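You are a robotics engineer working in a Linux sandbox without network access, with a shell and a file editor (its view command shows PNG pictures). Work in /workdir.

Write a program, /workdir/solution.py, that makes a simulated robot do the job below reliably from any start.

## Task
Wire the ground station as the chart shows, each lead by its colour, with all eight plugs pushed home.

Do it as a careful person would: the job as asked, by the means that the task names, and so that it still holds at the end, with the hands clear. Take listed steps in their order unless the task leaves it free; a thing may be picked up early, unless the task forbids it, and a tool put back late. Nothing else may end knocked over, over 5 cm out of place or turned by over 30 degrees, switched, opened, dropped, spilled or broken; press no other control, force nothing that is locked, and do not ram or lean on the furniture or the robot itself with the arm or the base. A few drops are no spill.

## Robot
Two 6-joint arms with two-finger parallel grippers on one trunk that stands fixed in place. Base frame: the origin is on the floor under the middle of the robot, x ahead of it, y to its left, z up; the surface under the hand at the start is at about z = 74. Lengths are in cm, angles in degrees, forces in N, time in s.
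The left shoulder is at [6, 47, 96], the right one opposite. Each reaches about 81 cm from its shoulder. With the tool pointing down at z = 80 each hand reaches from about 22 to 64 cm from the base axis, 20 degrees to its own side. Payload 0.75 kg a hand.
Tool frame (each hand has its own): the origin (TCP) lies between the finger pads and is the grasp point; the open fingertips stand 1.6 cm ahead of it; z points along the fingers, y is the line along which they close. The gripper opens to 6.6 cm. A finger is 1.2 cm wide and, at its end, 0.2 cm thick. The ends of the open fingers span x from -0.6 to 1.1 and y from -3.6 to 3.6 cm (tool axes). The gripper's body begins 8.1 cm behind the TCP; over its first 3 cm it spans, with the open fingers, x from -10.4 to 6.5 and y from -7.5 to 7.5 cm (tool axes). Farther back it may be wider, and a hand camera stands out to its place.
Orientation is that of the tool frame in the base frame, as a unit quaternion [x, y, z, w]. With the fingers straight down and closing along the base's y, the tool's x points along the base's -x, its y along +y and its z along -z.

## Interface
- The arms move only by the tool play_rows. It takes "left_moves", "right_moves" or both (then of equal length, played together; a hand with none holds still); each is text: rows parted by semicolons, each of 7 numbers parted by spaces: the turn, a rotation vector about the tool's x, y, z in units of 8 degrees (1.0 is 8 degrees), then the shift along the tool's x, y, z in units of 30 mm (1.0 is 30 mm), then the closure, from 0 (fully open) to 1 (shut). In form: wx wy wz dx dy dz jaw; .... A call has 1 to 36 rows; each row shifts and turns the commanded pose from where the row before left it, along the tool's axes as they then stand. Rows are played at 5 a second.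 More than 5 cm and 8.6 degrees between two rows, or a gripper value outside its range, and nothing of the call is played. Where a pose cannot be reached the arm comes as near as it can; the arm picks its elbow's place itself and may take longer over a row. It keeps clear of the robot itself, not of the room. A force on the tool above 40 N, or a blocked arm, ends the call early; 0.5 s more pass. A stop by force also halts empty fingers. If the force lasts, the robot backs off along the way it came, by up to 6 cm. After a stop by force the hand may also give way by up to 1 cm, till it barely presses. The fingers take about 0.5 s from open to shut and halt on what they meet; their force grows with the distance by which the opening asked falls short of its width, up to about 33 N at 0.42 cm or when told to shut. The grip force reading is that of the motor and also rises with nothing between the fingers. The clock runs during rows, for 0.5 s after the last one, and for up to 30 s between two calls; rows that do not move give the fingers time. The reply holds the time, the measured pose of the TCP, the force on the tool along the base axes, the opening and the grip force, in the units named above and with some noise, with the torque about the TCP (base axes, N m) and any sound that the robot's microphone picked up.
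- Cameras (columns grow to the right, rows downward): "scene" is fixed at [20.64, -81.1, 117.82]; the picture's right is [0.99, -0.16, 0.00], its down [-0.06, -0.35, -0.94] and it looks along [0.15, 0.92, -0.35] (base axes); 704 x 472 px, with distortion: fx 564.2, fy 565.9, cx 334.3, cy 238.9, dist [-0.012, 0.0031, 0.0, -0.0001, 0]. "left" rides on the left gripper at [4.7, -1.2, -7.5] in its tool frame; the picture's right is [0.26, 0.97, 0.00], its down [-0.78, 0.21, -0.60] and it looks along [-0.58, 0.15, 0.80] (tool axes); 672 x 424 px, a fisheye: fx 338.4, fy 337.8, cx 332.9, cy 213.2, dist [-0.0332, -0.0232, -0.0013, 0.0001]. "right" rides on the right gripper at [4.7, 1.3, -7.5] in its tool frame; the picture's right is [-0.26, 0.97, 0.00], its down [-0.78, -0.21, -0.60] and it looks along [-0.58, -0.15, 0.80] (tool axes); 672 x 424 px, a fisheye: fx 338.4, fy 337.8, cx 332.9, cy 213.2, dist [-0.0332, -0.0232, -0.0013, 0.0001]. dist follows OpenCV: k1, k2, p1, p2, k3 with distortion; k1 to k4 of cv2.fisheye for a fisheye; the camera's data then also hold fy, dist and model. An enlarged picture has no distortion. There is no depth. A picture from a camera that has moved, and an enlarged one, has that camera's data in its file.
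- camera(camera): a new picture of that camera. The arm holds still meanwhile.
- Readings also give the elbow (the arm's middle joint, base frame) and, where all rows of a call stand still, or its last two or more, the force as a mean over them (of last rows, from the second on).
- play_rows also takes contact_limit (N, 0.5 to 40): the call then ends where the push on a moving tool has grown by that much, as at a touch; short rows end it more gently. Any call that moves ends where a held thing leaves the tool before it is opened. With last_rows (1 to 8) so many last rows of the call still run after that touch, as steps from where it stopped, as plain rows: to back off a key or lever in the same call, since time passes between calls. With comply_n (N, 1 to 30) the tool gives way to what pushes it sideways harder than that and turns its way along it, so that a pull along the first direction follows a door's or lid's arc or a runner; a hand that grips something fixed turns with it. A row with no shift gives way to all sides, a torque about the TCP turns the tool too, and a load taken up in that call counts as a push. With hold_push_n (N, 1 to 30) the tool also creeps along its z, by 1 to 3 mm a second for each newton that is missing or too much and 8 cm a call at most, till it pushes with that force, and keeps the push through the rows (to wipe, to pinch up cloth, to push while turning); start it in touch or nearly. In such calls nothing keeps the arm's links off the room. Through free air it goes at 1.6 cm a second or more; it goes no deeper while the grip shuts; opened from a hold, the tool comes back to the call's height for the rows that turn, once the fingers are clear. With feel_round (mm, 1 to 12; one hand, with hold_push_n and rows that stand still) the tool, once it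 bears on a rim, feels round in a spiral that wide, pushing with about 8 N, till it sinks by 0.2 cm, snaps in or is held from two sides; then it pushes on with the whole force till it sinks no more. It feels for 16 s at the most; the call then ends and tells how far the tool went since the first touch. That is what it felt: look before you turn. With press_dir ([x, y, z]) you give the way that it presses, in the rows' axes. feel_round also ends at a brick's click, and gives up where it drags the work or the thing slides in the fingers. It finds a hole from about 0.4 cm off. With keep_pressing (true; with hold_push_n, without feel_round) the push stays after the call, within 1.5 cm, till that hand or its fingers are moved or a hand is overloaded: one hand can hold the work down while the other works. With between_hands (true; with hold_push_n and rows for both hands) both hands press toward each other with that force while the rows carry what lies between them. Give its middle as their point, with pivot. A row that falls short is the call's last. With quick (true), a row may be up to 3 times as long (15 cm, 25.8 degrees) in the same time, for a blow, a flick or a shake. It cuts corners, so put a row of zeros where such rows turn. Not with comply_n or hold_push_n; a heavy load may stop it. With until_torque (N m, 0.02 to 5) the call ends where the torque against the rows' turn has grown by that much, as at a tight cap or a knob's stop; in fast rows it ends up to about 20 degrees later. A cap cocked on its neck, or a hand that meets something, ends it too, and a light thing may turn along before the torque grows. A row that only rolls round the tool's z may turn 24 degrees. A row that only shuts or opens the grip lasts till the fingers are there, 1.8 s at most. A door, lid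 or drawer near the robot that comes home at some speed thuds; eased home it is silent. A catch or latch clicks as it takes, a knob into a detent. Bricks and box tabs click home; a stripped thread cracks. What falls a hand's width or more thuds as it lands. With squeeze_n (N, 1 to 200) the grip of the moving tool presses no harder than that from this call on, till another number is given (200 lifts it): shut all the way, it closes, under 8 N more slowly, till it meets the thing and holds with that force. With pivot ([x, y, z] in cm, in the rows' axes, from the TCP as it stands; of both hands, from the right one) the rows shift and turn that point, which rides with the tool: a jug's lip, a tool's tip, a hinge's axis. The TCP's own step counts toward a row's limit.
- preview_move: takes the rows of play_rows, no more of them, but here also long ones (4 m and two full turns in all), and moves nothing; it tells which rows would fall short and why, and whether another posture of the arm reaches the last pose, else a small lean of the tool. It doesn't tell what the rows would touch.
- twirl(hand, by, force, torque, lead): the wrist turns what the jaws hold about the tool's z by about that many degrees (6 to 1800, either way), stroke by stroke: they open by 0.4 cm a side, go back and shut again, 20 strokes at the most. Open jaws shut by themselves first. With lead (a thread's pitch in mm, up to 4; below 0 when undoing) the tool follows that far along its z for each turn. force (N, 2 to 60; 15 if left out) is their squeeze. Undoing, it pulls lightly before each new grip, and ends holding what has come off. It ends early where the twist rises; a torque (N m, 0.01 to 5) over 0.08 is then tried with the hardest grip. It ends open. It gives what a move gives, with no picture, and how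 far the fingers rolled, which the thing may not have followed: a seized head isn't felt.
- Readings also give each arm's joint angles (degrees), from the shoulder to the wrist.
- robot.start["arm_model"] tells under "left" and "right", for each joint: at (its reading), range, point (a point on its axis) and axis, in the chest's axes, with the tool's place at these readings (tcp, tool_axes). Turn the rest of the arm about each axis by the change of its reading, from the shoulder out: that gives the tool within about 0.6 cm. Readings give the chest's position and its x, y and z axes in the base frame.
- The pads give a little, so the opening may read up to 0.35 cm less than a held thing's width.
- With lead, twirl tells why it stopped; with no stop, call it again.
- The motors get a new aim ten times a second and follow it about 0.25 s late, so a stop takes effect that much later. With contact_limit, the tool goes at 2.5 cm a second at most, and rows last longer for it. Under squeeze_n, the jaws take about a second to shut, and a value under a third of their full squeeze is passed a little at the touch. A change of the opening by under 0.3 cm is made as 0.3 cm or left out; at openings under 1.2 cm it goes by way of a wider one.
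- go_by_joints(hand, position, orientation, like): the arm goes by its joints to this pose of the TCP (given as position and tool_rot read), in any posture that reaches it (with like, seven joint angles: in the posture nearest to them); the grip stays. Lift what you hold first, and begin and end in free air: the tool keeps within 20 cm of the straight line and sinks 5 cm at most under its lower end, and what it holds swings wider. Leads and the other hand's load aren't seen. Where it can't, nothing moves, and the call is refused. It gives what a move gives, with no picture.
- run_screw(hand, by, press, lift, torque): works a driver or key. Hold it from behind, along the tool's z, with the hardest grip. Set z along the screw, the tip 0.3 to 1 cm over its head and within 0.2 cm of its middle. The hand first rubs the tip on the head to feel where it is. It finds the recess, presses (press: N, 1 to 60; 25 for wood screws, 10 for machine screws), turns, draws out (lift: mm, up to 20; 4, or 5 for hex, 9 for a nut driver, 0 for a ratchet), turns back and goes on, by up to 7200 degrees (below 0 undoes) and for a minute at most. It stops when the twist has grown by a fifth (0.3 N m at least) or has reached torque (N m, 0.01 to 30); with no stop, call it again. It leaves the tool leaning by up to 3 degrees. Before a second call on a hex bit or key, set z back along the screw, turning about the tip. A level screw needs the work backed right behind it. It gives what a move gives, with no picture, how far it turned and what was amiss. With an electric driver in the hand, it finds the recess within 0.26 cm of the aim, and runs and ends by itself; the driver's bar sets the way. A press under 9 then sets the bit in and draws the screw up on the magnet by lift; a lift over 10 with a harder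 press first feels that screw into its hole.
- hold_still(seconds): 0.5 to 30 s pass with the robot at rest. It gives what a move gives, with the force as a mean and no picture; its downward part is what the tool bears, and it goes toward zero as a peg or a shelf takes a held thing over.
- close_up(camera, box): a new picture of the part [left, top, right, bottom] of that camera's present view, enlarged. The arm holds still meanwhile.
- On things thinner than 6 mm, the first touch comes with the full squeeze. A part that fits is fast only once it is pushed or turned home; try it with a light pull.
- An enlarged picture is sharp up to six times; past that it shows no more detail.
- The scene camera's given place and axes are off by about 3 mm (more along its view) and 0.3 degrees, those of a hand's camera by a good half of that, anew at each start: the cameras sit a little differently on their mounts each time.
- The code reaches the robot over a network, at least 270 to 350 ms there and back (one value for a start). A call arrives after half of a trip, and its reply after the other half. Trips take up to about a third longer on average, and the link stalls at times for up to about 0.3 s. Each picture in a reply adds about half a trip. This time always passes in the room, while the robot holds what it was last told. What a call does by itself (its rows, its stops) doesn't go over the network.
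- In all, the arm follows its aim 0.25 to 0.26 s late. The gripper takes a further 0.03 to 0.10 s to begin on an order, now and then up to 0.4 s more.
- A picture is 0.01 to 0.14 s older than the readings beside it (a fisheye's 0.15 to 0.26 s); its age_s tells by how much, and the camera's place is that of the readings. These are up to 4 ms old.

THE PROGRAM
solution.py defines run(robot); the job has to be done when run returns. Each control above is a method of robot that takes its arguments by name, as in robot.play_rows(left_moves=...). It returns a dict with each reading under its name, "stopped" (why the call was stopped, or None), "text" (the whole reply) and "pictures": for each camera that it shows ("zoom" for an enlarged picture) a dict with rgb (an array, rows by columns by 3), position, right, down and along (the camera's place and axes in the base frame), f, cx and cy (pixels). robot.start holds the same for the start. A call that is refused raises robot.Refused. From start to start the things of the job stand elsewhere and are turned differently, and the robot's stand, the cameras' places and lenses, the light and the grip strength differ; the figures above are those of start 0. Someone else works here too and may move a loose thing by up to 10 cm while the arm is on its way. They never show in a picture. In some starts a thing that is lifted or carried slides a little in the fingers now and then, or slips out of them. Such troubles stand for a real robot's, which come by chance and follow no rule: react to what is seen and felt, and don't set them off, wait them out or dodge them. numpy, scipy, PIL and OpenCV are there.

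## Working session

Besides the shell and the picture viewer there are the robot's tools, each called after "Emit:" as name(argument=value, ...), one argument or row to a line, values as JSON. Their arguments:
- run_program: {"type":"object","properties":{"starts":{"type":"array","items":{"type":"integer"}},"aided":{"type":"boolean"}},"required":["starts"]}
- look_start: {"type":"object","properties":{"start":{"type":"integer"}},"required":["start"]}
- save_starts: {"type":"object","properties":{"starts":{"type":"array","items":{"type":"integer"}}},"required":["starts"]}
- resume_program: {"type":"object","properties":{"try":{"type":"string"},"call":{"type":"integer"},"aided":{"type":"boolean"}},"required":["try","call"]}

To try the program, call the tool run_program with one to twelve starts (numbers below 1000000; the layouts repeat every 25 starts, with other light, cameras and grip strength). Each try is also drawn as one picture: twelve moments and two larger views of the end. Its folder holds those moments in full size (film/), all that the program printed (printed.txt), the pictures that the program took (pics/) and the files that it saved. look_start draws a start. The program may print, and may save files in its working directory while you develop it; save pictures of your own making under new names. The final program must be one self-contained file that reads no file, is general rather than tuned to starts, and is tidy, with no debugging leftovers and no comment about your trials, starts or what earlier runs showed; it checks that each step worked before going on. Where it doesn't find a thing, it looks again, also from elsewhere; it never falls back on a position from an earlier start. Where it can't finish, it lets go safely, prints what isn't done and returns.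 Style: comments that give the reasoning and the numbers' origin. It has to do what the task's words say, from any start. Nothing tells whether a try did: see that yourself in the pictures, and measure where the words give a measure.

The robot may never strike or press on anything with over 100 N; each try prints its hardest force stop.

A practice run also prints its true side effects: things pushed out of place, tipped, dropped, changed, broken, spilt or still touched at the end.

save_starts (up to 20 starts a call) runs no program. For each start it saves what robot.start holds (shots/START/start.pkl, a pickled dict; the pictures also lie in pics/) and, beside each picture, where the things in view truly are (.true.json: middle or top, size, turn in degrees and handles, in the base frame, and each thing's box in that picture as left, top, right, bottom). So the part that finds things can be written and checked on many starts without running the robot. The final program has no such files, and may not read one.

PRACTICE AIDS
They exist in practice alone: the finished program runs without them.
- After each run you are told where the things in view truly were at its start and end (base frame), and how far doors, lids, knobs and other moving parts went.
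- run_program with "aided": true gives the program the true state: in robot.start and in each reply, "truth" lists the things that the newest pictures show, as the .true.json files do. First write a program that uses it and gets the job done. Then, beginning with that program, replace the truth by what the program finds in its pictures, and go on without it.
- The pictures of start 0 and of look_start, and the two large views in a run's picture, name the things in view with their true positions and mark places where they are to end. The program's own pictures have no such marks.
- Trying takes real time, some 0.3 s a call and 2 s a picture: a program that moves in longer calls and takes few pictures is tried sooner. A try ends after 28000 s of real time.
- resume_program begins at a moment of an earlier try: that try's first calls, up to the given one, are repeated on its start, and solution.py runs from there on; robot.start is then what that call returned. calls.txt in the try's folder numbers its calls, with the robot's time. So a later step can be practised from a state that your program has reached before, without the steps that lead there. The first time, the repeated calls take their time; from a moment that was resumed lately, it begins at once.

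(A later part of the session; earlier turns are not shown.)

```bash
cd /workdir; sed -n 1,460p dev/part2.py
```

```text
# ---------------------------------------------------------------- grips, room and cords
# Costs are on one scale: 1 is a small drawback, RELAY is the trouble of laying a plug elsewhere first, BURIAL that of
# getting one out from under a seated cord, and CRAMPED that of a grip for which the fingers have to push things aside.
RELAY, BURIAL, CRAMPED = 12, 20, 30

# A grip: by how much the fingers lean toward the pin, where along the body the TCP is, its cost, and whether the hand
# is turned about. A plug can be pushed home only if the fingers lean forward, which keeps the gripper off the boxes,
# and if the tips stay behind the body's front. The other grips just move a plug that lies awkwardly.
Grip = namedtuple("Grip", "tilt along cost turn", defaults=(0,))
PLUGGING_GRIPS = [Grip(25, -0.3, 0), Grip(15, -0.6, 0.5), Grip(35, -0.35, 1)]
GRIPS = PLUGGING_GRIPS + [Grip(0, 0.3, 2), Grip(-25, 0.6, 4), Grip(0, -0.3, 5, 180)]

# What the hands keep out of, as pairs of corners: the board, the aerials and chart behind, and the boxes.
STATION_BOXES = [([BOARD_X[0], BOARD_Y[0], -9], [BOARD_X[1], BOARD_Y[1], BOARD_Z]),
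                 ([4, BOARD_Y[0], 0], [30, BOARD_Y[1], 11]),
                 *(([0, box.right, 0], [BOX_DEPTH, box.left, box.top]) for box in BOXES)]

# How far apart each lead's sockets are. The lead with the widest span has the least slack.
SPAN = {colour: abs(SOCKETS[a] - SOCKETS[b]) for colour, (a, b) in WIRING.items()}
TAUT = frozenset(WIRING[max(SPAN, key=SPAN.get)])

# A plug in plain view matches its stencil by 0.75 to 1; a knot of cord or a patch of shade by 0.6 at most.
SURE, POSSIBLE = 0.68, 0.45

Plug = namedtuple("Plug", "colour pose score")
Seat = namedtuple("Seat", "pose arm grip")
# A step takes a plug from the table, or from the socket source, either into a socket or to a spot on the table.
Step = namedtuple("Step", "cost plug arm grip socket spot source hoist", defaults=(None, None, None, False))


def backed(tool, distance):
    return tool @ frame(shift=[0, 0, -distance])


def pointing(tilt):
    """The tool's axes with the fingers down and leaning forward by tilt."""
    return turned("y", 180 - tilt)


@cache
def hand_on_plug(grip):
    """The tool's pose in the frame of a lying plug, with the fingertips on the table beside its body."""
    axes = turned("z", grip.turn) @ pointing(grip.tilt)
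    return frame(axes, [grip.along, 0, -BODY_WIDE - (FINGER[:2] @ axes.T)[:, 2].min()])


def lean_of(plug):
    """The pitch and roll with which a hand should follow a loose plug. A slight lean is within the fit's noise, and
    the pads square up a slight roll; with more than this the gripper would come too near the table."""
    _, pitch, roll = Rotation.from_matrix(plug[:3, :3]).as_euler("ZYX", degrees=True)
    lean = np.array([pitch, (roll + 45) % 90 - 45])
    return np.clip(lean, [-10, -20], 20) * (np.abs(lean) > [8, 15])


def in_socket(socket, gap=0.0, roll=0.0):
    """A plug's pose on a socket's axis, with this gap between its body and the face."""
    return frame(turned("x", roll), socket_centre(socket) - [BODY_LONG + gap, 0, 0])


def plug_box(socket):
    """The room that a seated plug takes up, with its boot and the stiff first bit of cord."""
    return socket_centre(socket) - [4.5, 0.8, 0.8], socket_centre(socket) + 0.8


@cache
def gripper_sweep(grip):
    """Points of the gripper, 3 cm open, on its way down to a plug, in the plug's frame. The extent of its body is
    that of the robot's description."""
    finger = np.vstack([np.linspace(a, b, 8) for a, b in combinations(FINGER, 2)]) + [0, 1.5, 0]
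    body = grid(np.linspace(-10.4, 6.5, 10), np.linspace(-7.5, 7.5, 9), [-8.1])
    gripper = np.vstack([finger, finger * [1, -1, 1], body])
    return np.vstack([place(backed(hand_on_plug(grip), back), gripper) for back in (0, 2, 4)])


def clearance(points, boxes):
    """How far these points stay from the boxes, up to 1 cm; below 0 by as much as they reach into one."""
    low, high = np.array(boxes).transpose(1, 0, 2)[:, :, None]
    points = points[((points > low.min(0) - 1) & (points < high.max(0) + 1)).all(1)]
    beyond = np.maximum(low - points, points - high)
    return (np.linalg.norm(np.maximum(beyond, 0), axis=-1) + np.minimum(beyond.max(-1), 0)).min(initial=1.0)


def hits_station(pose, grip):
    """Whether this grip on a lying plug would be more than a brush with the station, which the soft arm allows."""
    return clearance(place(pose, gripper_sweep(grip)), STATION_BOXES) < -0.6


def cord_between(a, b):
    """Where a cord will run, seen from above, in steps of 1 cm. It is stiff enough to leave both plugs straight
    backward, so it is taken as the Bezier curve that does so and has its length."""
    t = np.linspace(0, 1, 41)[:, None]
    for bulge in range(30, 0, -2):
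        p, q = place(a, [[-BODY_LONG - BOOT - back, 0, 0] for back in (0, bulge)])[:, :2]
        r, s = place(b, [[-BODY_LONG - BOOT - back, 0, 0] for back in (bulge, 0)])[:, :2]
        points = (1 - t) ** 3 * p + 3 * (1 - t) ** 2 * t * q + 3 * (1 - t) * t ** 2 * r + t ** 3 * s
        run = np.cumsum(np.linalg.norm(np.diff(points, axis=0, prepend=points[:1]), axis=1))
        if run[-1] < CORD_LENGTH:
            break
    return np.stack([np.interp(np.arange(CORD_LENGTH), run, part) for part in points.T], 1)


def cover(pose, plug, end):
    """From 0 to 1, how surely a plug's half of its cord comes between fingers that take another plug at this pose.
    The open fingers need 1.8 cm to each side; the farther along the cord, the less well its course is known."""
    run = np.arange(CORD_LENGTH / 2, dtype=int)
    cord = cord_between(plug, shifted(plug, -30) if end is None else end)[run]
    local = place(inverse(pose), np.column_stack([cord, 0 * run]))[:, :2]
    distance = np.linalg.norm(local - np.clip(local, [-3, 0], [1, 0]), axis=1)
    return (ramp(distance, 3.2 + 0.12 * run, 1.8 + 0.04 * run) * np.interp(run, [10, 18], [1, 0.6])).max()


def hindrance(pose, socket, end):
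    """From 0 to 1, how much a plug in this socket, with its cord running to the pose end, bars a lying plug."""
    room = clearance(place(pose, gripper_sweep(PLUGGING_GRIPS[0])), [plug_box(socket)])
    return max(cover(pose, in_socket(socket), end), ramp(room, 1.0, 0.3))


def under_taut_cord(pose):
    """What is added to that where the taut lead is in at both ends. Its cord then runs low, some 11 cm before the
    face, and has no slack to give when it is caught; it also sweeps over the table on its way there."""
    low, high = sorted(SOCKETS[socket] for socket in TAUT)
    return (low - 5 < pose[1, 3] < high + 5) * (0.15 + 0.25 * ramp(pose[0, 3], -9, -13))


def in_sight(view, camera, places):
    """At which of these places a plug would be wholly in view, and ten pixels wide or more."""
    local = place(inverse(camera), places[:, None] + grid([-2.5, 0, 2], [-1.5, 1.5], [0]))
    return view.shows(local).all(1) & (np.linalg.norm(local[:, 0], axis=1) < min(44, 2 * camera[2, 3]))


def posture_cost(arm, *tools):
    """A stretched arm aims and pushes badly, a straight wrist whirls, and the last joint ends at 175 degrees."""
    postures = [arm.posture(tool) for tool in tools]
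    spare, room, bend, *_ = np.min(postures, 0)
    if spare < 0 or room < 0 or max(abs(posture.roll) for posture in postures) > 165:
        return np.inf
    return 12 * ramp(spare, 4, 0) ** 2 + 4 * ramp(room, 2, 0) + 4 * ramp(bend, 16, 6) + (40 if bend < 5 else 0)


def roll_for(arm, socket, tool_on_plug):
    """The pins are round, so a hand may reach farther by rolling a plug toward its own shoulder.
    Gives the cost of the best roll, and that roll."""
    def cost(roll):
        return abs(roll) / 6 + posture_cost(arm, *(in_socket(socket, gap, roll) @ tool_on_plug for gap in (0, 4)))
    return min((cost(roll), roll) for roll in -arm.sign * np.arange(0, 26, 2.5))


@cache
def socket_cost(arm, grip, socket):
    return roll_for(arm, socket, hand_on_plug(grip))[0]


def cheapest(steps):
    return min(filter(None, steps), key=lambda step: step.cost, default=None)


# ---------------------------------------------------------------- what to do next
class Bench:
    """What is known of the leads, and which step is the best one from there."""

    def __init__(self, arms):
        self.arms, self.loose, self.seated = arms, [], {}
        self.failures, self.relays, self.hoists = Counter(), Counter(), Counter()
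        # How much of each cell is not bare table. What hasn't been seen counts as if a cord lay every 5 cm.
        self.clutter = np.full(np.round((TableMap.HIGH - TableMap.LOW) / TableMap.CELL).astype(int), 0.08, np.float32)

    def free_sockets(self, colour):
        return [socket for socket in WIRING[colour] if socket not in self.seated]

    def other_end(self, plug):
        loose = [other.pose for other in self.loose if other.colour == plug.colour and other is not plug]
        seated = [self.seated[socket].pose for socket in WIRING[plug.colour] if socket in self.seated]
        return next(iter(loose + seated), None)

    def mistrust(self, aim, arm, grip):
        """After a failure another grip is tried first, and after some more the other arm."""
        return 3 * self.failures[aim, arm, grip] + 2 * sum(self.failures[aim, arm, other] for other in GRIPS)

    def grip_cost(self, arm, pose, grip):
        """The cost of taking or leaving a lying plug so; infinite where it can't be done."""
        tool = pose @ hand_on_plug(grip)
        cost = grip.cost + posture_cost(arm, tool, backed(tool, 7))
        if cost == np.inf:
            return cost
        room = clearance(place(pose, gripper_sweep(grip)), STATION_BOXES + [plug_box(socket) for socket in self.seated])
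        if room < 0 and hits_station(pose, grip):
            return np.inf
        return cost + 6 * ramp(room, 0.8, 0.1) + CRAMPED * (room < 0.1)

    def blocker(self, pose, grip):
        """The socket, if any, whose plug leaves the fingers no room to take a lying plug so."""
        sweep = place(pose, gripper_sweep(grip))
        return next((socket for socket in self.seated if clearance(sweep, [plug_box(socket)]) < 0.05), None)

    def within_reach(self):
        return [plug for plug in self.loose
                if any(self.grip_cost(arm, plug.pose, grip) < np.inf for grip, arm in product(GRIPS, self.arms))]

    def direct_steps(self, plug):
        """For each socket that it can go straight into, the best way to take a plug there."""
        steps = []
        for arm, grip in product(self.arms, PLUGGING_GRIPS):
            sockets = [socket for socket in self.free_sockets(plug.colour) if socket_cost(arm, grip, socket) < np.inf]
            if sockets and (taking := self.grip_cost(arm, plug.pose, grip)) < np.inf:
                for socket in sockets:
                    cost = taking + socket_cost(arm, grip, socket) + self.mistrust(socket, arm, grip)
                    steps.append(Step(cost, plug, arm, grip, socket))
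        return {step.socket: step for step in sorted(steps, key=lambda step: -step.cost)}

    def best_order(self, plugs):
        """Seated cords arch over the table, and a plug under one can't be taken out, so all orders of seating these
        plugs are weighed. Gives the best one's cost, its first plug, the direct step for that if there is one, and
        how much each plug is barred before and after that step."""
        direct = [self.direct_steps(plug) for plug in plugs]

        def loose_end(colour, left):
            return min((k for k in left if plugs[k].colour == colour), default=None)

        @cache
        def barred_by(k, socket, end, both_in):
            far_end = in_socket(MATE[socket]) if both_in else None if end is None else plugs[end].pose
            return hindrance(plugs[k].pose, socket, far_end)

        def barred(k, filled, left):
            return (TAUT <= filled) * under_taut_cord(plugs[k].pose) + sum(
                barred_by(k, socket, loose_end(COLOUR_OF[socket], left), MATE[socket] in filled) for socket in filled)

        @cache
        def step_cost(k, socket, end):
            cost = min(direct[k][socket].cost if socket in direct[k] else np.inf, RELAY)
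            if end is not None:
                # Ends that change sides put a loop into the cord, and from two thirds of its length on it drags.
                aside = plugs[k].pose[1, 3] - plugs[end].pose[1, 3]
                cost += 3 * (aside * (SOCKETS[socket] - SOCKETS[MATE[socket]]) < 0)
                cost += 0.5 * max(0, apart(in_socket(socket), plugs[end].pose) - 26)
            return cost

        @cache
        def rest(filled, left):
            # A lead with one end in lies less surely than one with both.
            half_done = 0.3 * sum(MATE[socket] not in filled for socket in filled)
            return min(((half_done + BURIAL * barred(k, filled, left) + rest(filled | {socket}, left - {k})[0]
                         + step_cost(k, socket, loose_end(plugs[k].colour, left - {k})), k, socket)
                        for k in left for socket in WIRING[plugs[k].colour] if socket not in filled),
                       default=(0, None, None))

        filled, left = frozenset(self.seated), frozenset(range(len(plugs)))
        cost, first, socket = rest(filled, left)
        before = [barred(k, filled, left) for k in range(len(plugs))]
        after = [0 if k == first else barred(k, filled | {socket}, left - {first}) for k in range(len(plugs))]
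        return cost, first, direct[first].get(socket), before, after

    def crowding(self, x, y):
        """The cost of a place for what lies within 2.5 cm round it; a single cord there costs about 3."""
        row, column = (([x, y] - TableMap.LOW) / TableMap.CELL).astype(int)
        return 40 * self.clutter[row - 25:row + 25, column - 22:column + 23].mean()

    def spots(self, plug, arm, grip, within):
        """The places at which this arm could leave the plug, as (cost, pose), best first. It is left pointing at the
        station, unless the grip leans backward and can only turn it half the way."""
        others, end = [other for other in self.loose if other is not plug], self.other_end(plug)
        spots = []
        for x, y, yaw in grid(np.arange(-21, -6, 2), np.arange(-30, 30, 1.5), [0] if grip.tilt >= 0 else [-80, 80]):
            spot = lying(x, y, yaw)
            cost = self.crowding(x, y) + posture_cost(arm, spot @ hand_on_plug(grip)) + 0.05 * apart(spot, plug.pose)
            cost += RELAY * ramp(min((apart(spot, other.pose) for other in others), default=np.inf), 6, 2)
            # The farther from the sockets, the less sure is where the cords will come to lie.
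            cost += 0.3 * max(0, -11 - x)
            # A cord that is laid across another is dragged along when that one is spread out to its sockets.
            # One that is laid across its own other end drags that along at once.
            crossed = [other for other in others if (plug.pose[1, 3] - other.pose[1, 3]) * (y - other.pose[1, 3]) < 0]
            cost += sum(RELAY if other.colour == plug.colour else SPAN[other.colour] / 4 for other in crossed)
            # The cord has to reach, with its bends.
            span = 0 if end is None else apart(spot, end)
            if cost < np.inf and 4 < apart(spot, plug.pose) < within and span < CORD_LENGTH - 7:
                spots.append((cost + 0.5 * max(0, span - 24), spot))
        return sorted(spots, key=lambda spot: spot[0])

    def best_relay(self, plug, arm, grip, cost=0.0, within=np.inf):
        """The step that leaves a plug where the rest of the job goes best; its cost includes that of the rest."""
        others, end = [other for other in self.loose if other is not plug and other.score > SURE], self.other_end(plug)

        def step_to(spot_cost, spot):
            spot_cost += self.grip_cost(arm, spot, grip) + 6 * sum(cover(other.pose, spot, end) for other in others)
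            if spot_cost >= 2 * CRAMPED:
                return None
            rest = self.best_order(others + [plug._replace(pose=spot)])[0]
            return Step(cost + spot_cost + rest, plug, arm, grip, spot=spot)

        # First places a plug's length apart are weighed, then all round the best of them.
        spots, coarse = self.spots(plug, arm, grip, within), []
        for spot_cost, spot in spots:
            if len(coarse) < 30 and all(apart(spot, other) > 3.5 for _, other in coarse):
                coarse.append((spot_cost, spot))
        best = cheapest(starmap(step_to, coarse))
        return best and cheapest(step_to(spot_cost, spot) for spot_cost, spot in spots if apart(spot, best.spot) < 3.5)

    def relay(self, plug, cost=0.0):
        """The best way, with either arm, to lay a loose plug elsewhere."""
        steps = []
        for arm in self.arms:
            taking, grip = min((self.grip_cost(arm, plug.pose, grip) + self.mistrust(plug.colour, arm, grip), grip)
                               for grip in GRIPS)
            if taking < np.inf:
                steps.append(self.best_relay(plug, arm, grip, cost + taking))
        return cheapest(steps)

    def vacate(self, socket):
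        """The step that pulls a seated plug and lays it on the table."""
        seat = self.seated.pop(socket)
        step = self.best_relay(Plug(COLOUR_OF[socket], seat.pose, 1), seat.arm, seat.grip)
        self.seated[socket] = seat
        return step and step._replace(source=socket)

    def fetch_lost(self):
        """A plug that isn't within reach on the table lies or hangs elsewhere. Its own cord is the handle to it."""
        for colour, sockets in WIRING.items():
            loose = [plug for plug in self.within_reach() if plug.colour == colour]
            seated = self.seated.keys() & sockets
            if len(loose) + len(seated) == 1 and self.hoists[colour] < 4:
                self.hoists[colour] += 1
                if step := self.relay(*loose) if loose else self.vacate(*seated):
                    return step._replace(hoist=True)
        return None

    def choose(self):
        """The first step of the best order, or one that first takes a plug out of harm's way, if that pays."""
        plugs = self.within_reach()
        if not plugs:
            return None
        plugs = [plug for plug in plugs if plug.score > SURE] or [max(plugs, key=lambda plug: plug.score)]
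        total, first, direct, before, after = self.best_order(plugs)
        threatened = [k for k in range(len(plugs)) if after[k] > before[k] + 0.25]
        note("order", round(total, 1), plugs[first].colour, round(plugs[first].pose[1, 3]), direct and (direct.socket, round(direct.cost, 1)), np.round(before, 1), np.round(after, 1))
        if direct and direct.cost < RELAY and not threatened:
            return direct
        # Each carry may hook cords into each other, so it has to pay, and a second one of the same lead more so.
        relay = cheapest(self.relay(plugs[k], BURIAL * before[k] + 2 + 4 * self.relays[plugs[k].colour])
                         for k in (first, *threatened))
        note("relay", relay and round(relay.cost, 1))
        return relay if not direct or relay and relay.cost < total + max(0, direct.cost - RELAY) else direct


# ---------------------------------------------------------------- the job
class Job:
    """Carries the steps out, with one arm at a time while the other waits aside."""
    # The 1.4 cm body reads 1.3 between the yielding pads; less is a miss, more is a cord or the body's diagonal.
    NARROW, WIDE = 1.1, 1.5
    # A seated plug's gap to the face is seen to about 0.06 cm; one that hasn't snapped in stands off by 0.35 or more.
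    HOME_GAP = 0.2
    # A pin whose tip is this far behind the face has got past the socket's rim.
    ENTERED = 0.25
    # Where a loose plug may be looked for.
    PLACES = grid(np.arange(-26, -1, 2), np.arange(-40, 41, 2), [BODY_WIDE])

    def __init__(self, robot):
        self.robot = robot
        station = self.find_station()
        self.arms = [Arm(robot, side, station) for side in ("right", "left")]
        self.bench = Bench(self.arms)
        # The arm at work, its step, and the pose of the plug in its hand (in the tool's frame).
        self.arm, self.step, self.held = None, None, None
        # The force that is read while the arm runs freely, and how many steps in a row have failed.
        self.friction, self.misses = np.zeros(3), 0
        # Poses at which a plug is likely, and those at which one was seen but none could be taken.
        self.hints, self.duds = [], []
        # Sockets whose plug has yet to be looked at, one whose plug has to make way, and cords met over each colour.
        self.unchecked, self.in_the_way, self.snags = set(), None, Counter()
        # Poses from which a hand overlooks the table and the station, each with the places that it shows.
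        poses = [frame(pointing(0), at) for at in grid([-24, -19, -14, -10], np.arange(-30, 31, 6), [24])]
        self.lookouts = [(arm, pose, in_sight(arm.lens, pose @ arm.mount, self.PLACES))
                         for arm, pose in product(self.arms, poses)
                         if arm.posture(pose).spare > 0 and arm.posture(pose).bend > 10]

    def park(self, arm):
        """High up on its own side, a hand is clear of the leads and of the other arm."""
        arm.move(arm.base @ frame(pointing(0), [30, 36 * arm.sign, TABLE_Z + 26]), step=2.8)

    def use(self, arm):
        if arm is not self.arm:
            self.park(next(other for other in self.arms if other is not arm))
            self.arm = arm

    # ------------------------------------------------------------ finding the station
    def station_pictures(self):
        yield self.robot.start["pictures"]["scene"]
        for camera in ("scene", "right", "left"):
            yield self.robot.camera(camera=camera)["pictures"][camera]

    def find_station(self):
        """The station's pose in the base frame, from the first picture that matches it over a good part."""
        for picture in self.station_pictures():
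            view, camera = View(picture), pose_of_camera(picture)
            prior = inverse(camera) @ search_station(view, camera)
            if view.fisheye is None:
                # Here the doubt is the search's grid; for a hand's camera it is the hand's own pose.
                fit = fit_station(view, prior, spread(1.5, 1.5, 0.5, 0.3, 0.3, 3), np.zeros(3))
            else:
                fit = fit_station(view, prior, spread(1, 1, 1, 4, 4, 4), inverse(prior)[:3, 3])
            station, (count, share) = camera @ fit.pose, matched(fit)
            note("station", station[:3, 3], round(heading(station), 1), matched(fit, "ring"), matched(fit, "board", "box"))
            if count >= 60 and share > 0.5:
                return frame(turned("z", heading(station)), [*station[:2, 3], TABLE_Z])
        raise Failed("the station is not to be seen")

    def orient(self, blockers=()):
        """Take a whole picture and put the arm's readings right by the station in it. That takes a third of a
        ring and as much of the board; with less in view the arm goes on by what it has learnt so far."""
        arm, blockers = self.arm, list(blockers)
        for socket, seat in self.bench.seated.items():
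            blockers += plug_cloud(COLOUR_OF[socket], seat.pose)
        view = arm.look(blockers)
        doubt = arm.doubt
        # A poor match may mean that the arm is farther off than was thought.
        for more_doubt, share in ((0, 0.75), (arm.FAULTS / 8, 0.6)):
            arm.doubt = doubt + more_doubt
            fit = fit_station(view, inverse(arm.camera), arm.pose_doubt, arm.pose[:3, 3])
            rings, board = matched(fit, "ring"), matched(fit, "board")
            note("orient", share, np.round([*rings, *board], 2), fit.step, round(surprise(fit.step, arm.pose_doubt), 1), "sd", np.sqrt(np.diag(fit.doubt)))
            if min(rings[0], board[0]) >= 12 and rings[1] > share and surprise(fit.step, arm.pose_doubt) < 25:
                arm.learn(fit)
                return view
        note("orient BAD")
        arm.doubt = doubt
        return view

    def take_bearings(self):
        """An arm is first put right from high up, where its camera sees most of the sockets."""
        arm, sockets = self.arm, np.array([socket_centre(socket) for socket in SOCKETS])
        poses = [pose for owner, pose, _ in self.lookouts if owner is arm]
        poses.sort(key=lambda pose: -arm.lens.shows(place(inverse(pose @ arm.mount), sockets), 0.1).sum())
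        for pose in poses[:5]:
            if not arm.oriented:
                arm.move(pose, step=2.8, opening=OPEN)
                self.orient()

    def find_socket(self, view, socket, plug):
        """Put the arm's readings right by what shows of a socket, past a plug at this pose, in an enlarged view.
        Tells whether the socket was made out."""
        arm, edges = self.arm, socket_outline(socket, True)
        view.blockers += plug_cloud(COLOUR_OF[socket], inverse(arm.camera) @ plug)
        fit = fit_outline(view, inverse(arm.camera), lambda _: edges, arm.pose_doubt, (0.3, 0.2, 0.12, 0.06, 0.06),
                          arm.pose[:3, 3], margin=0.006)
        SHOW(view, fit)
        count, share = matched(fit)
        found = count >= 8 and share > 0.6 and surprise(fit.step, arm.pose_doubt) < 40
        note("mouth", "ok" if found else "BAD", list(fit.shares.values()), fit.step)
        if found:
            arm.learn(fit)
        return found

    # ------------------------------------------------------------ finding plugs
    def spot_plugs(self):
        """Bring the list of loose plugs up to date with what the hand sees of the table."""
        view, bench = self.orient(), self.bench
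        table = TableMap(view, self.arm.camera)
        bench.clutter[table.seen] = 1 - likeness(table.rgb, "green")[table.seen]
        plugs = []
```

```bash
cd /workdir; sed -n 460,920p dev/part2.py
```

```text
        plugs = []
        for colour in filter(bench.free_sockets, WIRING):
            known = [plug for plug in bench.loose if plug.colour == colour]
            found = []
            for score, pose in table.plugs(colour):
                # A find gains by being where a plug was seen before, and loses by each try that came to nothing.
                score += 0.2 * any(plug.score > SURE and apart(plug.pose, pose) < 1.5 for plug in known)
                found.append(Plug(colour, pose, score - 0.15 * sum(apart(dud, pose) < 1.5 for dud in self.duds)))
            # One that this view doesn't show is still where it was, unless a better one has turned up.
            unseen = [plug._replace(score=min(plug.score, SURE + 0.01)) for plug in known
                      if not in_sight(view, self.arm.camera, plug.pose[None, :3, 3])[0]]
            kept = []
            for plug in sorted(found + unseen, key=lambda plug: -plug.score):
                if plug.score > POSSIBLE and all(apart(plug.pose, other.pose) > 2 for other in kept):
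                    kept.append(plug)
            plugs += kept[:len(bench.free_sockets(colour))]
        bench.loose = sorted(plugs, key=lambda plug: plug.pose[1, 3])
        note("loose", " ".join(f"{p.colour}({p.pose[0, 3]:.0f},{p.pose[1, 3]:.0f},{heading(p.pose):.0f}:{p.score:.2f})" for p in bench.loose))

    def search(self):
        """Look over the table till no plug is missing, each time from where most is to be gained. Plugs are
        likeliest in a strip along the station and near the hints, and unlikely where a view has been."""
        x, y, _ = self.PLACES.T
        chance = 0.1 + np.exp(-0.5 * ((x + 8) / 5) ** 2) * (np.abs(y) < 31)
        for hint in self.hints:
            chance += 15 * np.exp(-0.5 * (np.linalg.norm(self.PLACES - hint[:3, 3], axis=1) / 3) ** 2)
        lookouts = list(self.lookouts)
        for views in range(16):
            found = sum(plug.score > SURE for plug in self.bench.loose)
            if found + len(self.bench.seated) == len(SOCKETS):
                self.hints = []
                break
            # Six views cover the table. What is hidden then may come to light as the other plugs are moved.
            if found and views >= 6:
                break
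            gains = [chance[seen].sum() * (1.3 if arm is self.arm else 1) for arm, _, seen in lookouts]
            arm, pose, seen = lookouts.pop(np.argmax(gains))
            chance[seen] *= 0.1
            self.use(arm)
            arm.move(pose, step=2.8, opening=OPEN)
            self.spot_plugs()

    def forget(self, colour):
        """A lead that is handled moves at both ends, so these have to be looked for anew."""
        self.hints += [plug.pose for plug in self.bench.loose if plug.colour == colour]
        self.bench.loose = [plug for plug in self.bench.loose if plug.colour != colour]

    def cord_across(self, view, colour, pose):
        """The socket whose cord, in this enlarged view, runs over a lying plug or hangs between the fingers."""
        seated, to_camera = self.bench.seated, inverse(self.arm.camera)
        zone = place(pose, grid(np.arange(-2.3, 1.4, 0.1), np.arange(-2, 2, 0.1), [BODY_WIDE]))
        zone = place(to_camera, zone[zone[:, 0] < -1.2])  # any nearer, the station's own colours would count
        zone = zone[view.shows(zone)]
        if not len(zone):
            return None
        rgb, parts = view.sample(view.pixels(zone)), plug_cloud(colour, to_camera @ pose)
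        # The pin and the blurred outline pass for black or white, so they count on neither side.
        on_plug = np.any([covered(zone, part, -0.012) for part in parts[:2]], 0)
        off_plug = ~np.any([covered(zone, part, 0.012) for part in parts], 0)
        for socket in sorted(seated, key=lambda socket: abs(SOCKETS[socket] - pose[1, 3])):
            # The sheen on a black plug is as colourless as a white cord, but darker.
            cord = COLOUR_OF[socket]
            area = 0.01 * (likeness(rgb, cord) > 0.5) * (cord != "white" or rgb[:, 1] > 150)
            # In square cm, of which a cm of cord takes up 0.4. Over 14 cm from the face all cords lie flat.
            over, beside = area[on_plug].sum() * (cord != colour), area[off_plug].sum() * (pose[0, 3] > -14)
            end = in_socket(MATE[socket]) if MATE[socket] in seated else None
            if over > 0.2 or beside > 0.7 and hindrance(pose, socket, end) > 0.2:
                note("SNAG", socket, over, beside)
                return socket
        return None

    # ------------------------------------------------------------ taking and leaving plugs
    def holding(self):
        return self.held is not None and self.NARROW < self.arm.opening < self.WIDE

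    def hand(self):
        """The tool's pose in the plug's frame for this step's grip, with the plug midway between the pads."""
        return hand_on_plug(self.step.grip) @ frame(shift=[0, -self.arm.middle, 0])

    def aim_at(self, colour, pose, opening):
        """Bring the open fingers over a plug that is within a few mm of this pose. Gives the enlarged view
        from there and the plug's pose as it shows in that."""
        arm = self.arm
        arm.move(backed(pose @ self.hand(), 3), step=0.7, opening=opening)
        view = arm.look(close_on=np.vstack(plug_cloud(colour, pose)[:3]))
        prior, reaches = inverse(arm.camera) @ pose, (0.5, 0.3, 0.2, 0.1, 0.06)
        fit, share = fit_plug(view, colour, prior, spread(0.4, 0.4, 0.15, 5, 3, 4), reaches=reaches)
        if share < 0.6 and not self.step.source:
            # The stiff cord may hold a loose plug's tail up, or twist it onto an edge.
            starts = [[0, 0, 0.2, roll, pitch, 0] for roll, pitch in ((-25, 0), (25, 0), (45, 0), (0, 15), (0, -15))]
            propped, its_share = fit_plug(view, colour, prior, spread(0.5, 0.4, 0.2, 30, 12, 5), starts, reaches)
            if its_share > max(0.5, share + 0.1) and any(lean_of(arm.camera @ propped.pose)):
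                fit, share = propped, its_share
        return view, arm.camera @ fit.pose if share > 0.35 else pose

    def grasp(self, pose, seen):
        """Close the fingers on a plug, with the roll and pitch of pose and the place and heading of seen."""
        arm, hand = self.arm, self.hand()
        tool = frame(turned("z", heading(seen) - heading(pose)) @ pose[:3, :3], seen[:3, 3]) @ hand
        # Aimed a little low, the soft arm rests the fingertips lightly on the table.
        arm.move(backed(tool, 1), shifted(tool, z=-0.15), step=0.5, free=False)
        held, self.friction = inverse(arm.pose) @ seen, arm.force
        note("down", np.round(arm.force, 1), np.round((inverse(tool) @ arm.pose)[:3, 3], 2))
        if apart(arm.pose, tool) > 1.2:
            raise Failed("the hand does not get to the plug")
        arm.set_opening(0)
        note("width", arm.opening)
        # The pads leave the plug only its place in their plane, and its pitch.
        pitch = turn_between(inverse(hand), held)[1]
        self.held = frame(hand[:3, :3].T @ turned("y", pitch), [held[0, 3], arm.middle, held[2, 3]])

    def approach(self, plug):
        """Look again from just above a plug, as it may have been moved. Gives its pose, and whether its heading
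        is in doubt: one that is propped on cords looks turned another way from each side."""
        bench, grip = self.bench, self.step.grip
        self.arm.move(backed(plug.pose @ hand_on_plug(grip), 7), step=2.5, opening=4.0)
        self.spot_plugs()
        near = [other.pose for other in bench.loose if other.colour == plug.colour and apart(other.pose, plug.pose) < 2]
        askew = bool(near) and abs(heading(inverse(near[0]) @ plug.pose)) > 25
        if not near or askew and self.misses < 2:
            self.hints.append(plug.pose)
            if self.misses >= 2:
                self.duds.append(plug.pose)
            raise Failed("the plug is not where it was seen")
        pose = lying(*near[0][:2, 3], heading(plug.pose)) if askew else near[0]
        if bench.blocker(pose, grip) or hits_station(pose, grip):
            raise Failed("the fingers have no room")
        return pose, askew

    def pick(self, plug):
        arm, bench, grip = self.arm, self.bench, self.step.grip
        pose, askew = self.approach(plug)
        view, seen = self.aim_at(plug.colour, pose, 5.0 if askew else 3.0)
        # A seated cord in the way is twice dodged by drawing the plug aside; then that lead has to make way.
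        snag = self.cord_across(view, plug.colour, seen)
        self.snags[plug.colour] += bool(snag)
        if snag and (self.snags[plug.colour] == 3 or snag in TAUT and TAUT <= bench.seated.keys()):
            self.in_the_way = snag
            raise Failed("a cord stays over the plug")
        # The hand leans with a plug that doesn't lie flat; rolled, it stays higher by what its lower finger sinks.
        pitch, roll = lean_of(seen)
        leaning = pose @ frame(turned("YX", [pitch, roll]))
        note("lean", round(pitch), round(roll), bench.grip_cost(arm, leaning, grip))
        if bench.grip_cost(arm, leaning, grip) < CRAMPED:
            self.grasp(leaning, shifted(seen, z=1.5 * abs(np.radians(roll))))
        else:
            self.grasp(pose, seen)
        if arm.opening < self.NARROW:
            self.duds.append(pose)
            raise Failed("the fingers missed the plug")
        self.forget(plug.colour)
        if askew or not self.holding() or snag and self.snags[plug.colour] < 5:
            # A cord that is caught between the fingers springs back once they have drawn the plug aside and opened.
            relay = bench.best_relay(plug._replace(pose=pose), arm, grip, within=7)
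            note("DRAG", relay and relay.spot[:2, 3])
            arm.move(shifted(arm.pose, z=1.5), step=0.6)
            self.lay_down(relay.spot if relay else shifted(pose, x=-4), 1.5)
            raise Failed("the plug had to be drawn clear first")
        # Up to above the seated plugs, and back from them.
        arm.move(shifted(arm.pose, z=1.5), shifted(arm.pose, x=min(0, -9 - plug.pose[0, 3]), z=6.5), step=1.2)

    def unplug(self, plug, socket):
        arm = self.arm
        arm.move(backed(plug.pose @ hand_on_plug(self.step.grip), 6), step=2.0, opening=4.0)
        self.orient()
        self.grasp(plug.pose, self.aim_at(plug.colour, plug.pose, 3.0)[1])
        del self.bench.seated[socket]
        self.unchecked.discard(socket)
        self.forget(plug.colour)
        if arm.opening < self.NARROW:
            raise Failed("the socket is empty")
        self.pull_out(socket)
        arm.move(shifted(arm.pose, x=-2, z=2.5), step=1.2)
        # This pop was meant.
        del arm.sounds["pop"]

    def hoist(self, spot):
        """Lift the held plug by its cord's length, which draws the other one to a clear place under the hand, some
        12 cm beside the spot. The hand points forward, so that the arm reaches that high and the cord hangs from
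        the boot without a kink."""
        def cost(top):
            x, y, _ = top[:3, 3]
            return posture_cost(self.arm, top) + self.bench.crowding(x - 4, y) + 0.3 * abs(abs(y - spot[1, 3]) - 12)

        top = min((frame(pointing(60), at) for at in grid([-8, -12, -16], np.arange(-30, 31, 2), [CORD_LENGTH + 3])),
                  key=cost)
        note("HOIST", top[:3, 3])
        self.arm.move(top, step=1.2)
        self.hints.append(lying(*top[:2, 3], 0))
        # Lowered backward, the hanging plug comes to lie with its pin toward the station.
        self.arm.move(shifted(top, x=-10, z=-16), step=1.2)

    def lay_down(self, spot, height=6.5):
        tool = spot @ inverse(self.held)
        # A plug that sits high between the pads leaves the fingertips to meet the table first.
        tool = shifted(tool, z=max(0, -place(tool, FINGER[:2])[:, 2].min()))
        self.arm.move(shifted(tool, z=height), step=min(1.5, height / 2))
        self.arm.move(shifted(tool, z=1), shifted(tool, z=0.05), step=0.5, free=False)
        self.hints.append(spot)
        self.let_go()
        self.withdraw()

    def let_go(self):
        """Open no wider than the next socket's plug allows. A plug left in a socket is seated only once checked."""
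        arm = self.arm
        if socket := self.socket_entered():
            self.bench.seated[socket] = Seat(in_socket(socket, 0, self.turn_at(socket)[0]), arm, self.step.grip)
            self.unchecked.add(socket)
        self.held = None
        arm.set_opening(np.clip(arm.opening + 1, 2.4, OPEN))
        arm.move(backed(arm.pose, 3.5), step=1.0)

    def withdraw(self):
        self.arm.move(shifted(backed(self.arm.pose, 3), x=-1, z=3), step=1.5)

    # ------------------------------------------------------------ plugging in
    def tip(self, socket):
        """The held plug's tip, from the middle of the socket's mouth."""
        length = BODY_LONG + PINS[COLOUR_OF[socket]].length
        return place(self.arm.pose @ self.held, [length, 0, 0]) - socket_centre(socket)

    def turn_at(self, socket, roll=0.0):
        """By how much the held plug is turned from standing square in the socket."""
        return turn_between(in_socket(socket, 0, roll), self.arm.pose @ self.held)

    def tool_at(self, socket, tip, roll, trim=(0, 0, 0)):
        """The tool's pose that puts the held plug's tip there; trim turns the plug about its tip."""
        pin = PINS[COLOUR_OF[socket]].length
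        plug = nudged(in_socket(socket, pin, roll), [0, 0, 0, *trim], np.array([BODY_LONG + pin, 0, 0]))
        return shifted(plug, *tip) @ inverse(self.held)

    def socket_entered(self):
        """The socket in which the held plug's pin is, if any."""
        if self.held is not None and self.arm.opening > self.NARROW:
            for socket in WIRING[self.step.plug.colour]:
                if self.tip(socket)[0] > self.ENTERED and np.linalg.norm(self.tip(socket)[1:]) < 1:
                    return socket
        return None

    def roll_at(self, socket):
        """The roll with which the plug, as it now sits in the hand, can be pushed home."""
        cost, roll = roll_for(self.arm, socket, inverse(self.held))
        leading_edge = place(in_socket(socket, 0, roll) @ inverse(self.held), np.linspace(FINGER[1], FINGER[2], 20))
        if cost == np.inf or clearance(leading_edge, STATION_BOXES) < 0.05:
            raise Failed("the plug sits badly in the fingers")
        return roll

    def sight(self, socket):
        """From one enlarged picture, the plug's pose in the hand and the hand's place before the socket; the
        camera's own faults drop out between the two. Tells whether the socket was made out."""
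        arm, colour = self.arm, COLOUR_OF[socket]
        if not self.holding():
            raise Failed("the plug has left the fingers")
        plug, ring = plug_cloud(colour, arm.pose @ self.held)[:3], disc(0, RING) + socket_centre(socket)
        view, prior = arm.look(close_on=np.vstack([*plug, ring])), inverse(arm.mount) @ self.held
        # It may have slid or swivelled between the pads: mostly by a little, else by a lot.
        starts = grid([0, -0.4, 0.4], [0], [0, -0.3, 0.3], [0], [0], [0])
        fit, share = fit_plug(view, colour, prior, spread(0.4, 0.2, 0.4, 1, 6, 1.5), starts)
        if share < 0.45:
            starts = grid([0, -0.7, 0.7], [0], [0, -0.5, 0.5], [0], [0, -15, 15], [0])
            wider, its_share = fit_plug(view, colour, prior, spread(0.7, 0.2, 0.5, 1, 15, 1.5), starts)
            if its_share > share + 0.08:
                fit, share = wider, its_share
        if share > 0.3:
            self.held = arm.mount @ fit.pose
            arm.middle = self.held[1, 3]
        return self.find_socket(view, socket, arm.pose @ self.held)

    def enter(self, socket):
        """Creep up to the mouth; tells whether the tip came to it within the 1.3 mm that its chamfer takes up."""
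        for _ in range(8):
            tip = self.tip(socket)
            note("creep", tip, np.round(self.arm.force, 1))
            if tip[0] > -0.12:
                return np.linalg.norm(tip[1:]) < 0.13
            self.arm.creep(np.array([0.2, *np.clip(-0.8 * tip[1:], -0.12, 0.12), 0, 0, 0]))
        return False

    def strain(self, socket, roll, way):
        """Push (way 1) or pull (-1) the held plug along the socket's axis, keeping it square, with ever more force
        up to the 30 N that a push fit may need. Yields the force and the tip's place after each step."""
        arm, trim, extra = self.arm, np.zeros(3), np.zeros(3)
        for force in range(2, 31, 2):
            # The force is read with the friction of the running joints on top; at 40 N the robot would stop.
            wanted, before = self.friction * [way, way, 1] - [way * force, 0, 0], self.tip(socket)
            if np.linalg.norm(wanted) > 38:
                return
            # Once the pin is inside, the socket knows best where it belongs.
            inside = before[0] > 0.3
            aim = before if inside else [max(before[0], 0.1), 0, 0]
            arm.press(self.tool_at(socket, aim, roll, trim), extra + [way * force, 0, 0], way)
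            tip, turn = self.tip(socket), self.turn_at(socket, roll)
            # Half of what is amiss in the plug's turn, and in the force while it stands, is made up for next time.
            trim = np.clip(trim - 0.5 * turn, -1.5, 1.5)
            if tip[0] > 0.3 and abs(tip[0] - before[0]) < 0.06:
                extra = np.clip(extra + 0.5 * (arm.force - wanted), -10, 10)
            note("push" if way > 0 else "pull", force, tip, np.round(arm.force, 1), np.round(turn, 1), np.round(extra, 1))
            yield force, tip

    def push(self, socket, roll):
        """Tells whether the plug snapped home, or at least went all the way."""
        arm, snaps, self.friction = self.arm, self.arm.sounds["snap"], self.arm.force
        with suppress(Failed):
            for force, tip in self.strain(socket, roll, 1):
                # A pin that has found its hole slides in under a few N.
                on_rim, slipped_off = force >= 6 and tip[0] < 0.2, np.abs(tip[1:]).max() > 0.4
                if arm.sounds["snap"] > snaps or on_rim or slipped_off:
                    break
        # Take the load off, or the arm would spring forward as the fingers open.
        arm.press(arm.pose, np.zeros(3))
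        return arm.sounds["snap"] > snaps or self.tip(socket)[0] > PINS[COLOUR_OF[socket]].length - 0.15

    def pull_out(self, socket):
        pulls = self.strain(socket, self.turn_at(socket)[0], -1)
        while self.tip(socket)[0] > self.ENTERED:
            if next(pulls, None) is None:
                self.arm.press(self.arm.pose, np.zeros(3), -1)
                raise Failed("the plug sticks in the socket")
        self.arm.move(shifted(self.arm.pose, x=-2.5), step=0.5)

    def insert(self, socket):
        arm, roll = self.arm, self.roll_at(socket)
        # Down from above the seated cords, then straight on; from 2 cm away the plug doesn't hide the hole.
        arm.move(*(self.tool_at(socket, tip, roll) for tip in ([-5, 0, 3], [-3.5, 0, 0], [-2, 0, 0])), step=1.5)
        self.orient(plug_cloud(COLOUR_OF[socket], arm.pose @ self.held))
        sighted = self.sight(socket)
        for _ in range(5):
            # Each try comes from behind, so that all joints already run the way they will have to.
            roll = self.roll_at(socket)
            arm.move(*(self.tool_at(socket, [x, 0, 0], roll) for x in (-2.3, -0.8)), step=0.4)
            sighted |= self.sight(socket)
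            if not sighted:
                arm.doubt, arm.oriented = arm.doubt + arm.FAULTS / 4, False
                raise Failed("the socket is not where it should be")
            # A pin that is more than a degree or two out of square jams.
            if np.abs(self.turn_at(socket, roll)[1:]).max() > 1.5 or not self.enter(socket):
                note("AGAIN", self.turn_at(socket, roll))
                continue
            if self.push(socket, roll):
                self.let_go()
                return
            note("RETRY")
            self.pull_out(socket)
        raise Failed("the plug does not go in")

    def check(self, socket):
        """Look at a seated plug from close by, in doubt twice. If it isn't home, gives the step that puts it right."""
        colour, seat, shifts = COLOUR_OF[socket], self.bench.seated[socket], []
        self.use(seat.arm)
        # One that has come loose stands off the face and droops.
        starts = [[-gap, 0, -0.03 * droop, 0, -droop, 0]
                  for gap, droop in ((0, 0), (0.35, 0), (0.7, 5), (0.7, 12), (1.1, 12), (1.1, 25))]
        for back in (6, 4):
            seat.arm.move(backed(seat.pose @ hand_on_plug(seat.grip), back), step=2.0, opening=4.0)
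            self.orient()
            view = seat.arm.look(close_on=np.vstack(plug_cloud(colour, seat.pose)[:2]))
            self.find_socket(view, socket, seat.pose)
            prior = inverse(seat.arm.camera) @ seat.pose
            fit, share = fit_plug(view, colour, prior, spread(0.6, 0.1, 0.2, 5, 8, 3), starts)
            note("gap", socket, round(-fit.step[0], 2), round(share, 2))
            if share > 0.3:
                shifts.append(fit.step[:3])
                if -np.mean(shifts, 0)[0] < self.HOME_GAP:
                    return None
        pose = shifted(seat.pose, *shifts[-1]) if shifts else seat.pose
        return Step(0, Plug(colour, pose, 1), seat.arm, seat.grip, socket, source=socket)

    # ------------------------------------------------------------ the loop
    def next_step(self):
        """What to do now; None when all is done, or nothing more can be."""
        bench = self.bench
        # Work on one plug may have loosened others, so all are looked at again after a pop and at the end.
        if sum(arm.sounds.pop("pop", 0) for arm in self.arms) or len(bench.seated) == len(SOCKETS):
            self.unchecked = set(bench.seated)
        while self.unchecked:
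            nearest = min(self.unchecked, key=lambda socket: abs(SOCKETS[socket] - self.arm.pose[1, 3]))
            if step := self.check(nearest):
                return step
            self.unchecked.remove(nearest)
        self.search()
        blocking, self.in_the_way = self.in_the_way, None
        step = blocking and bench.vacate(blocking) or bench.fetch_lost() or bench.choose()
        blocking = step and not step.source and bench.blocker(step.plug.pose, step.grip)
        return blocking and bench.vacate(blocking) or step

    def carry_out(self, step):
        note("=====", step.plug.colour, step.source or step.plug.pose[:2, 3], step.arm.side, step.grip.tilt, step.socket or step.spot[:2, 3])
        self.use(step.arm)
        self.take_bearings()
        if step.source:
            self.unplug(step.plug, step.source)
        else:
            self.pick(step.plug)
        if step.hoist:
            self.hoist(step.spot)
        if step.socket:
            self.insert(step.socket)
        else:
            self.bench.relays[step.plug.colour] += 1
            self.lay_down(step.spot)

    def put_back(self):
        """Lay the held plug where it came from, so that its cord lies as it did; elsewhere if that keeps failing."""
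        arm, step, relay = self.arm, self.step, None
        arm.move(shifted(arm.pose, x=min(0, -8 - arm.pose[0, 3])), step=0.8)
        if step.source or self.misses > 1:
            relay = self.bench.best_relay(step.plug._replace(pose=arm.pose @ self.held), arm, step.grip)
        x, y, _ = step.plug.pose[:3, 3]
        self.lay_down(relay.spot if relay else lying(-9 if step.source else x, y, heading(step.plug.pose)))

    def recover(self):
        """Leave whatever is in the hand on the table, or at worst where it is, and get the hand clear."""
        arm = self.arm
        for attempt in range(4):
            with suppress(Failed):
                if self.holding() and attempt < 2 and not self.socket_entered():
                    self.put_back()
                elif self.held is not None or arm.pose[2, 3] < 7:
                    self.hints.append(shifted(arm.pose, z=BODY_WIDE - arm.pose[2, 3]))
                    self.let_go()
                    self.withdraw()
                return

    def run(self):
        """Do the job and give the sockets that are left undone. Eight steps do it where nothing is in the way."""
        for _ in range(50):
            try:
                self.step = None
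                self.step = self.next_step()
                if self.step is None:
                    break
                self.carry_out(self.step)
                self.misses = 0
            except Failed as reason:
                note("FAILED", reason)
                self.misses += 1
                if step := self.step:
                    self.bench.failures[step.socket or step.plug.colour, step.arm, step.grip] += 1
                if self.arm:
                    self.recover()
            if self.arm:
                self.arm.unwind()
        for arm in self.arms:
            with suppress(Failed):
                self.park(arm)
        note("END", len(self.bench.seated))
        return [socket for socket in SOCKETS if socket not in self.bench.seated or socket in self.unchecked]


def run(robot):
    try:
        undone = Job(robot).run()
    except Failed as reason:
        print(f"Nothing was wired: {reason}.")
        return
    for socket in undone:
        print(f"Not done: the {COLOUR_OF[socket]} plug is not home in {socket}.")
```

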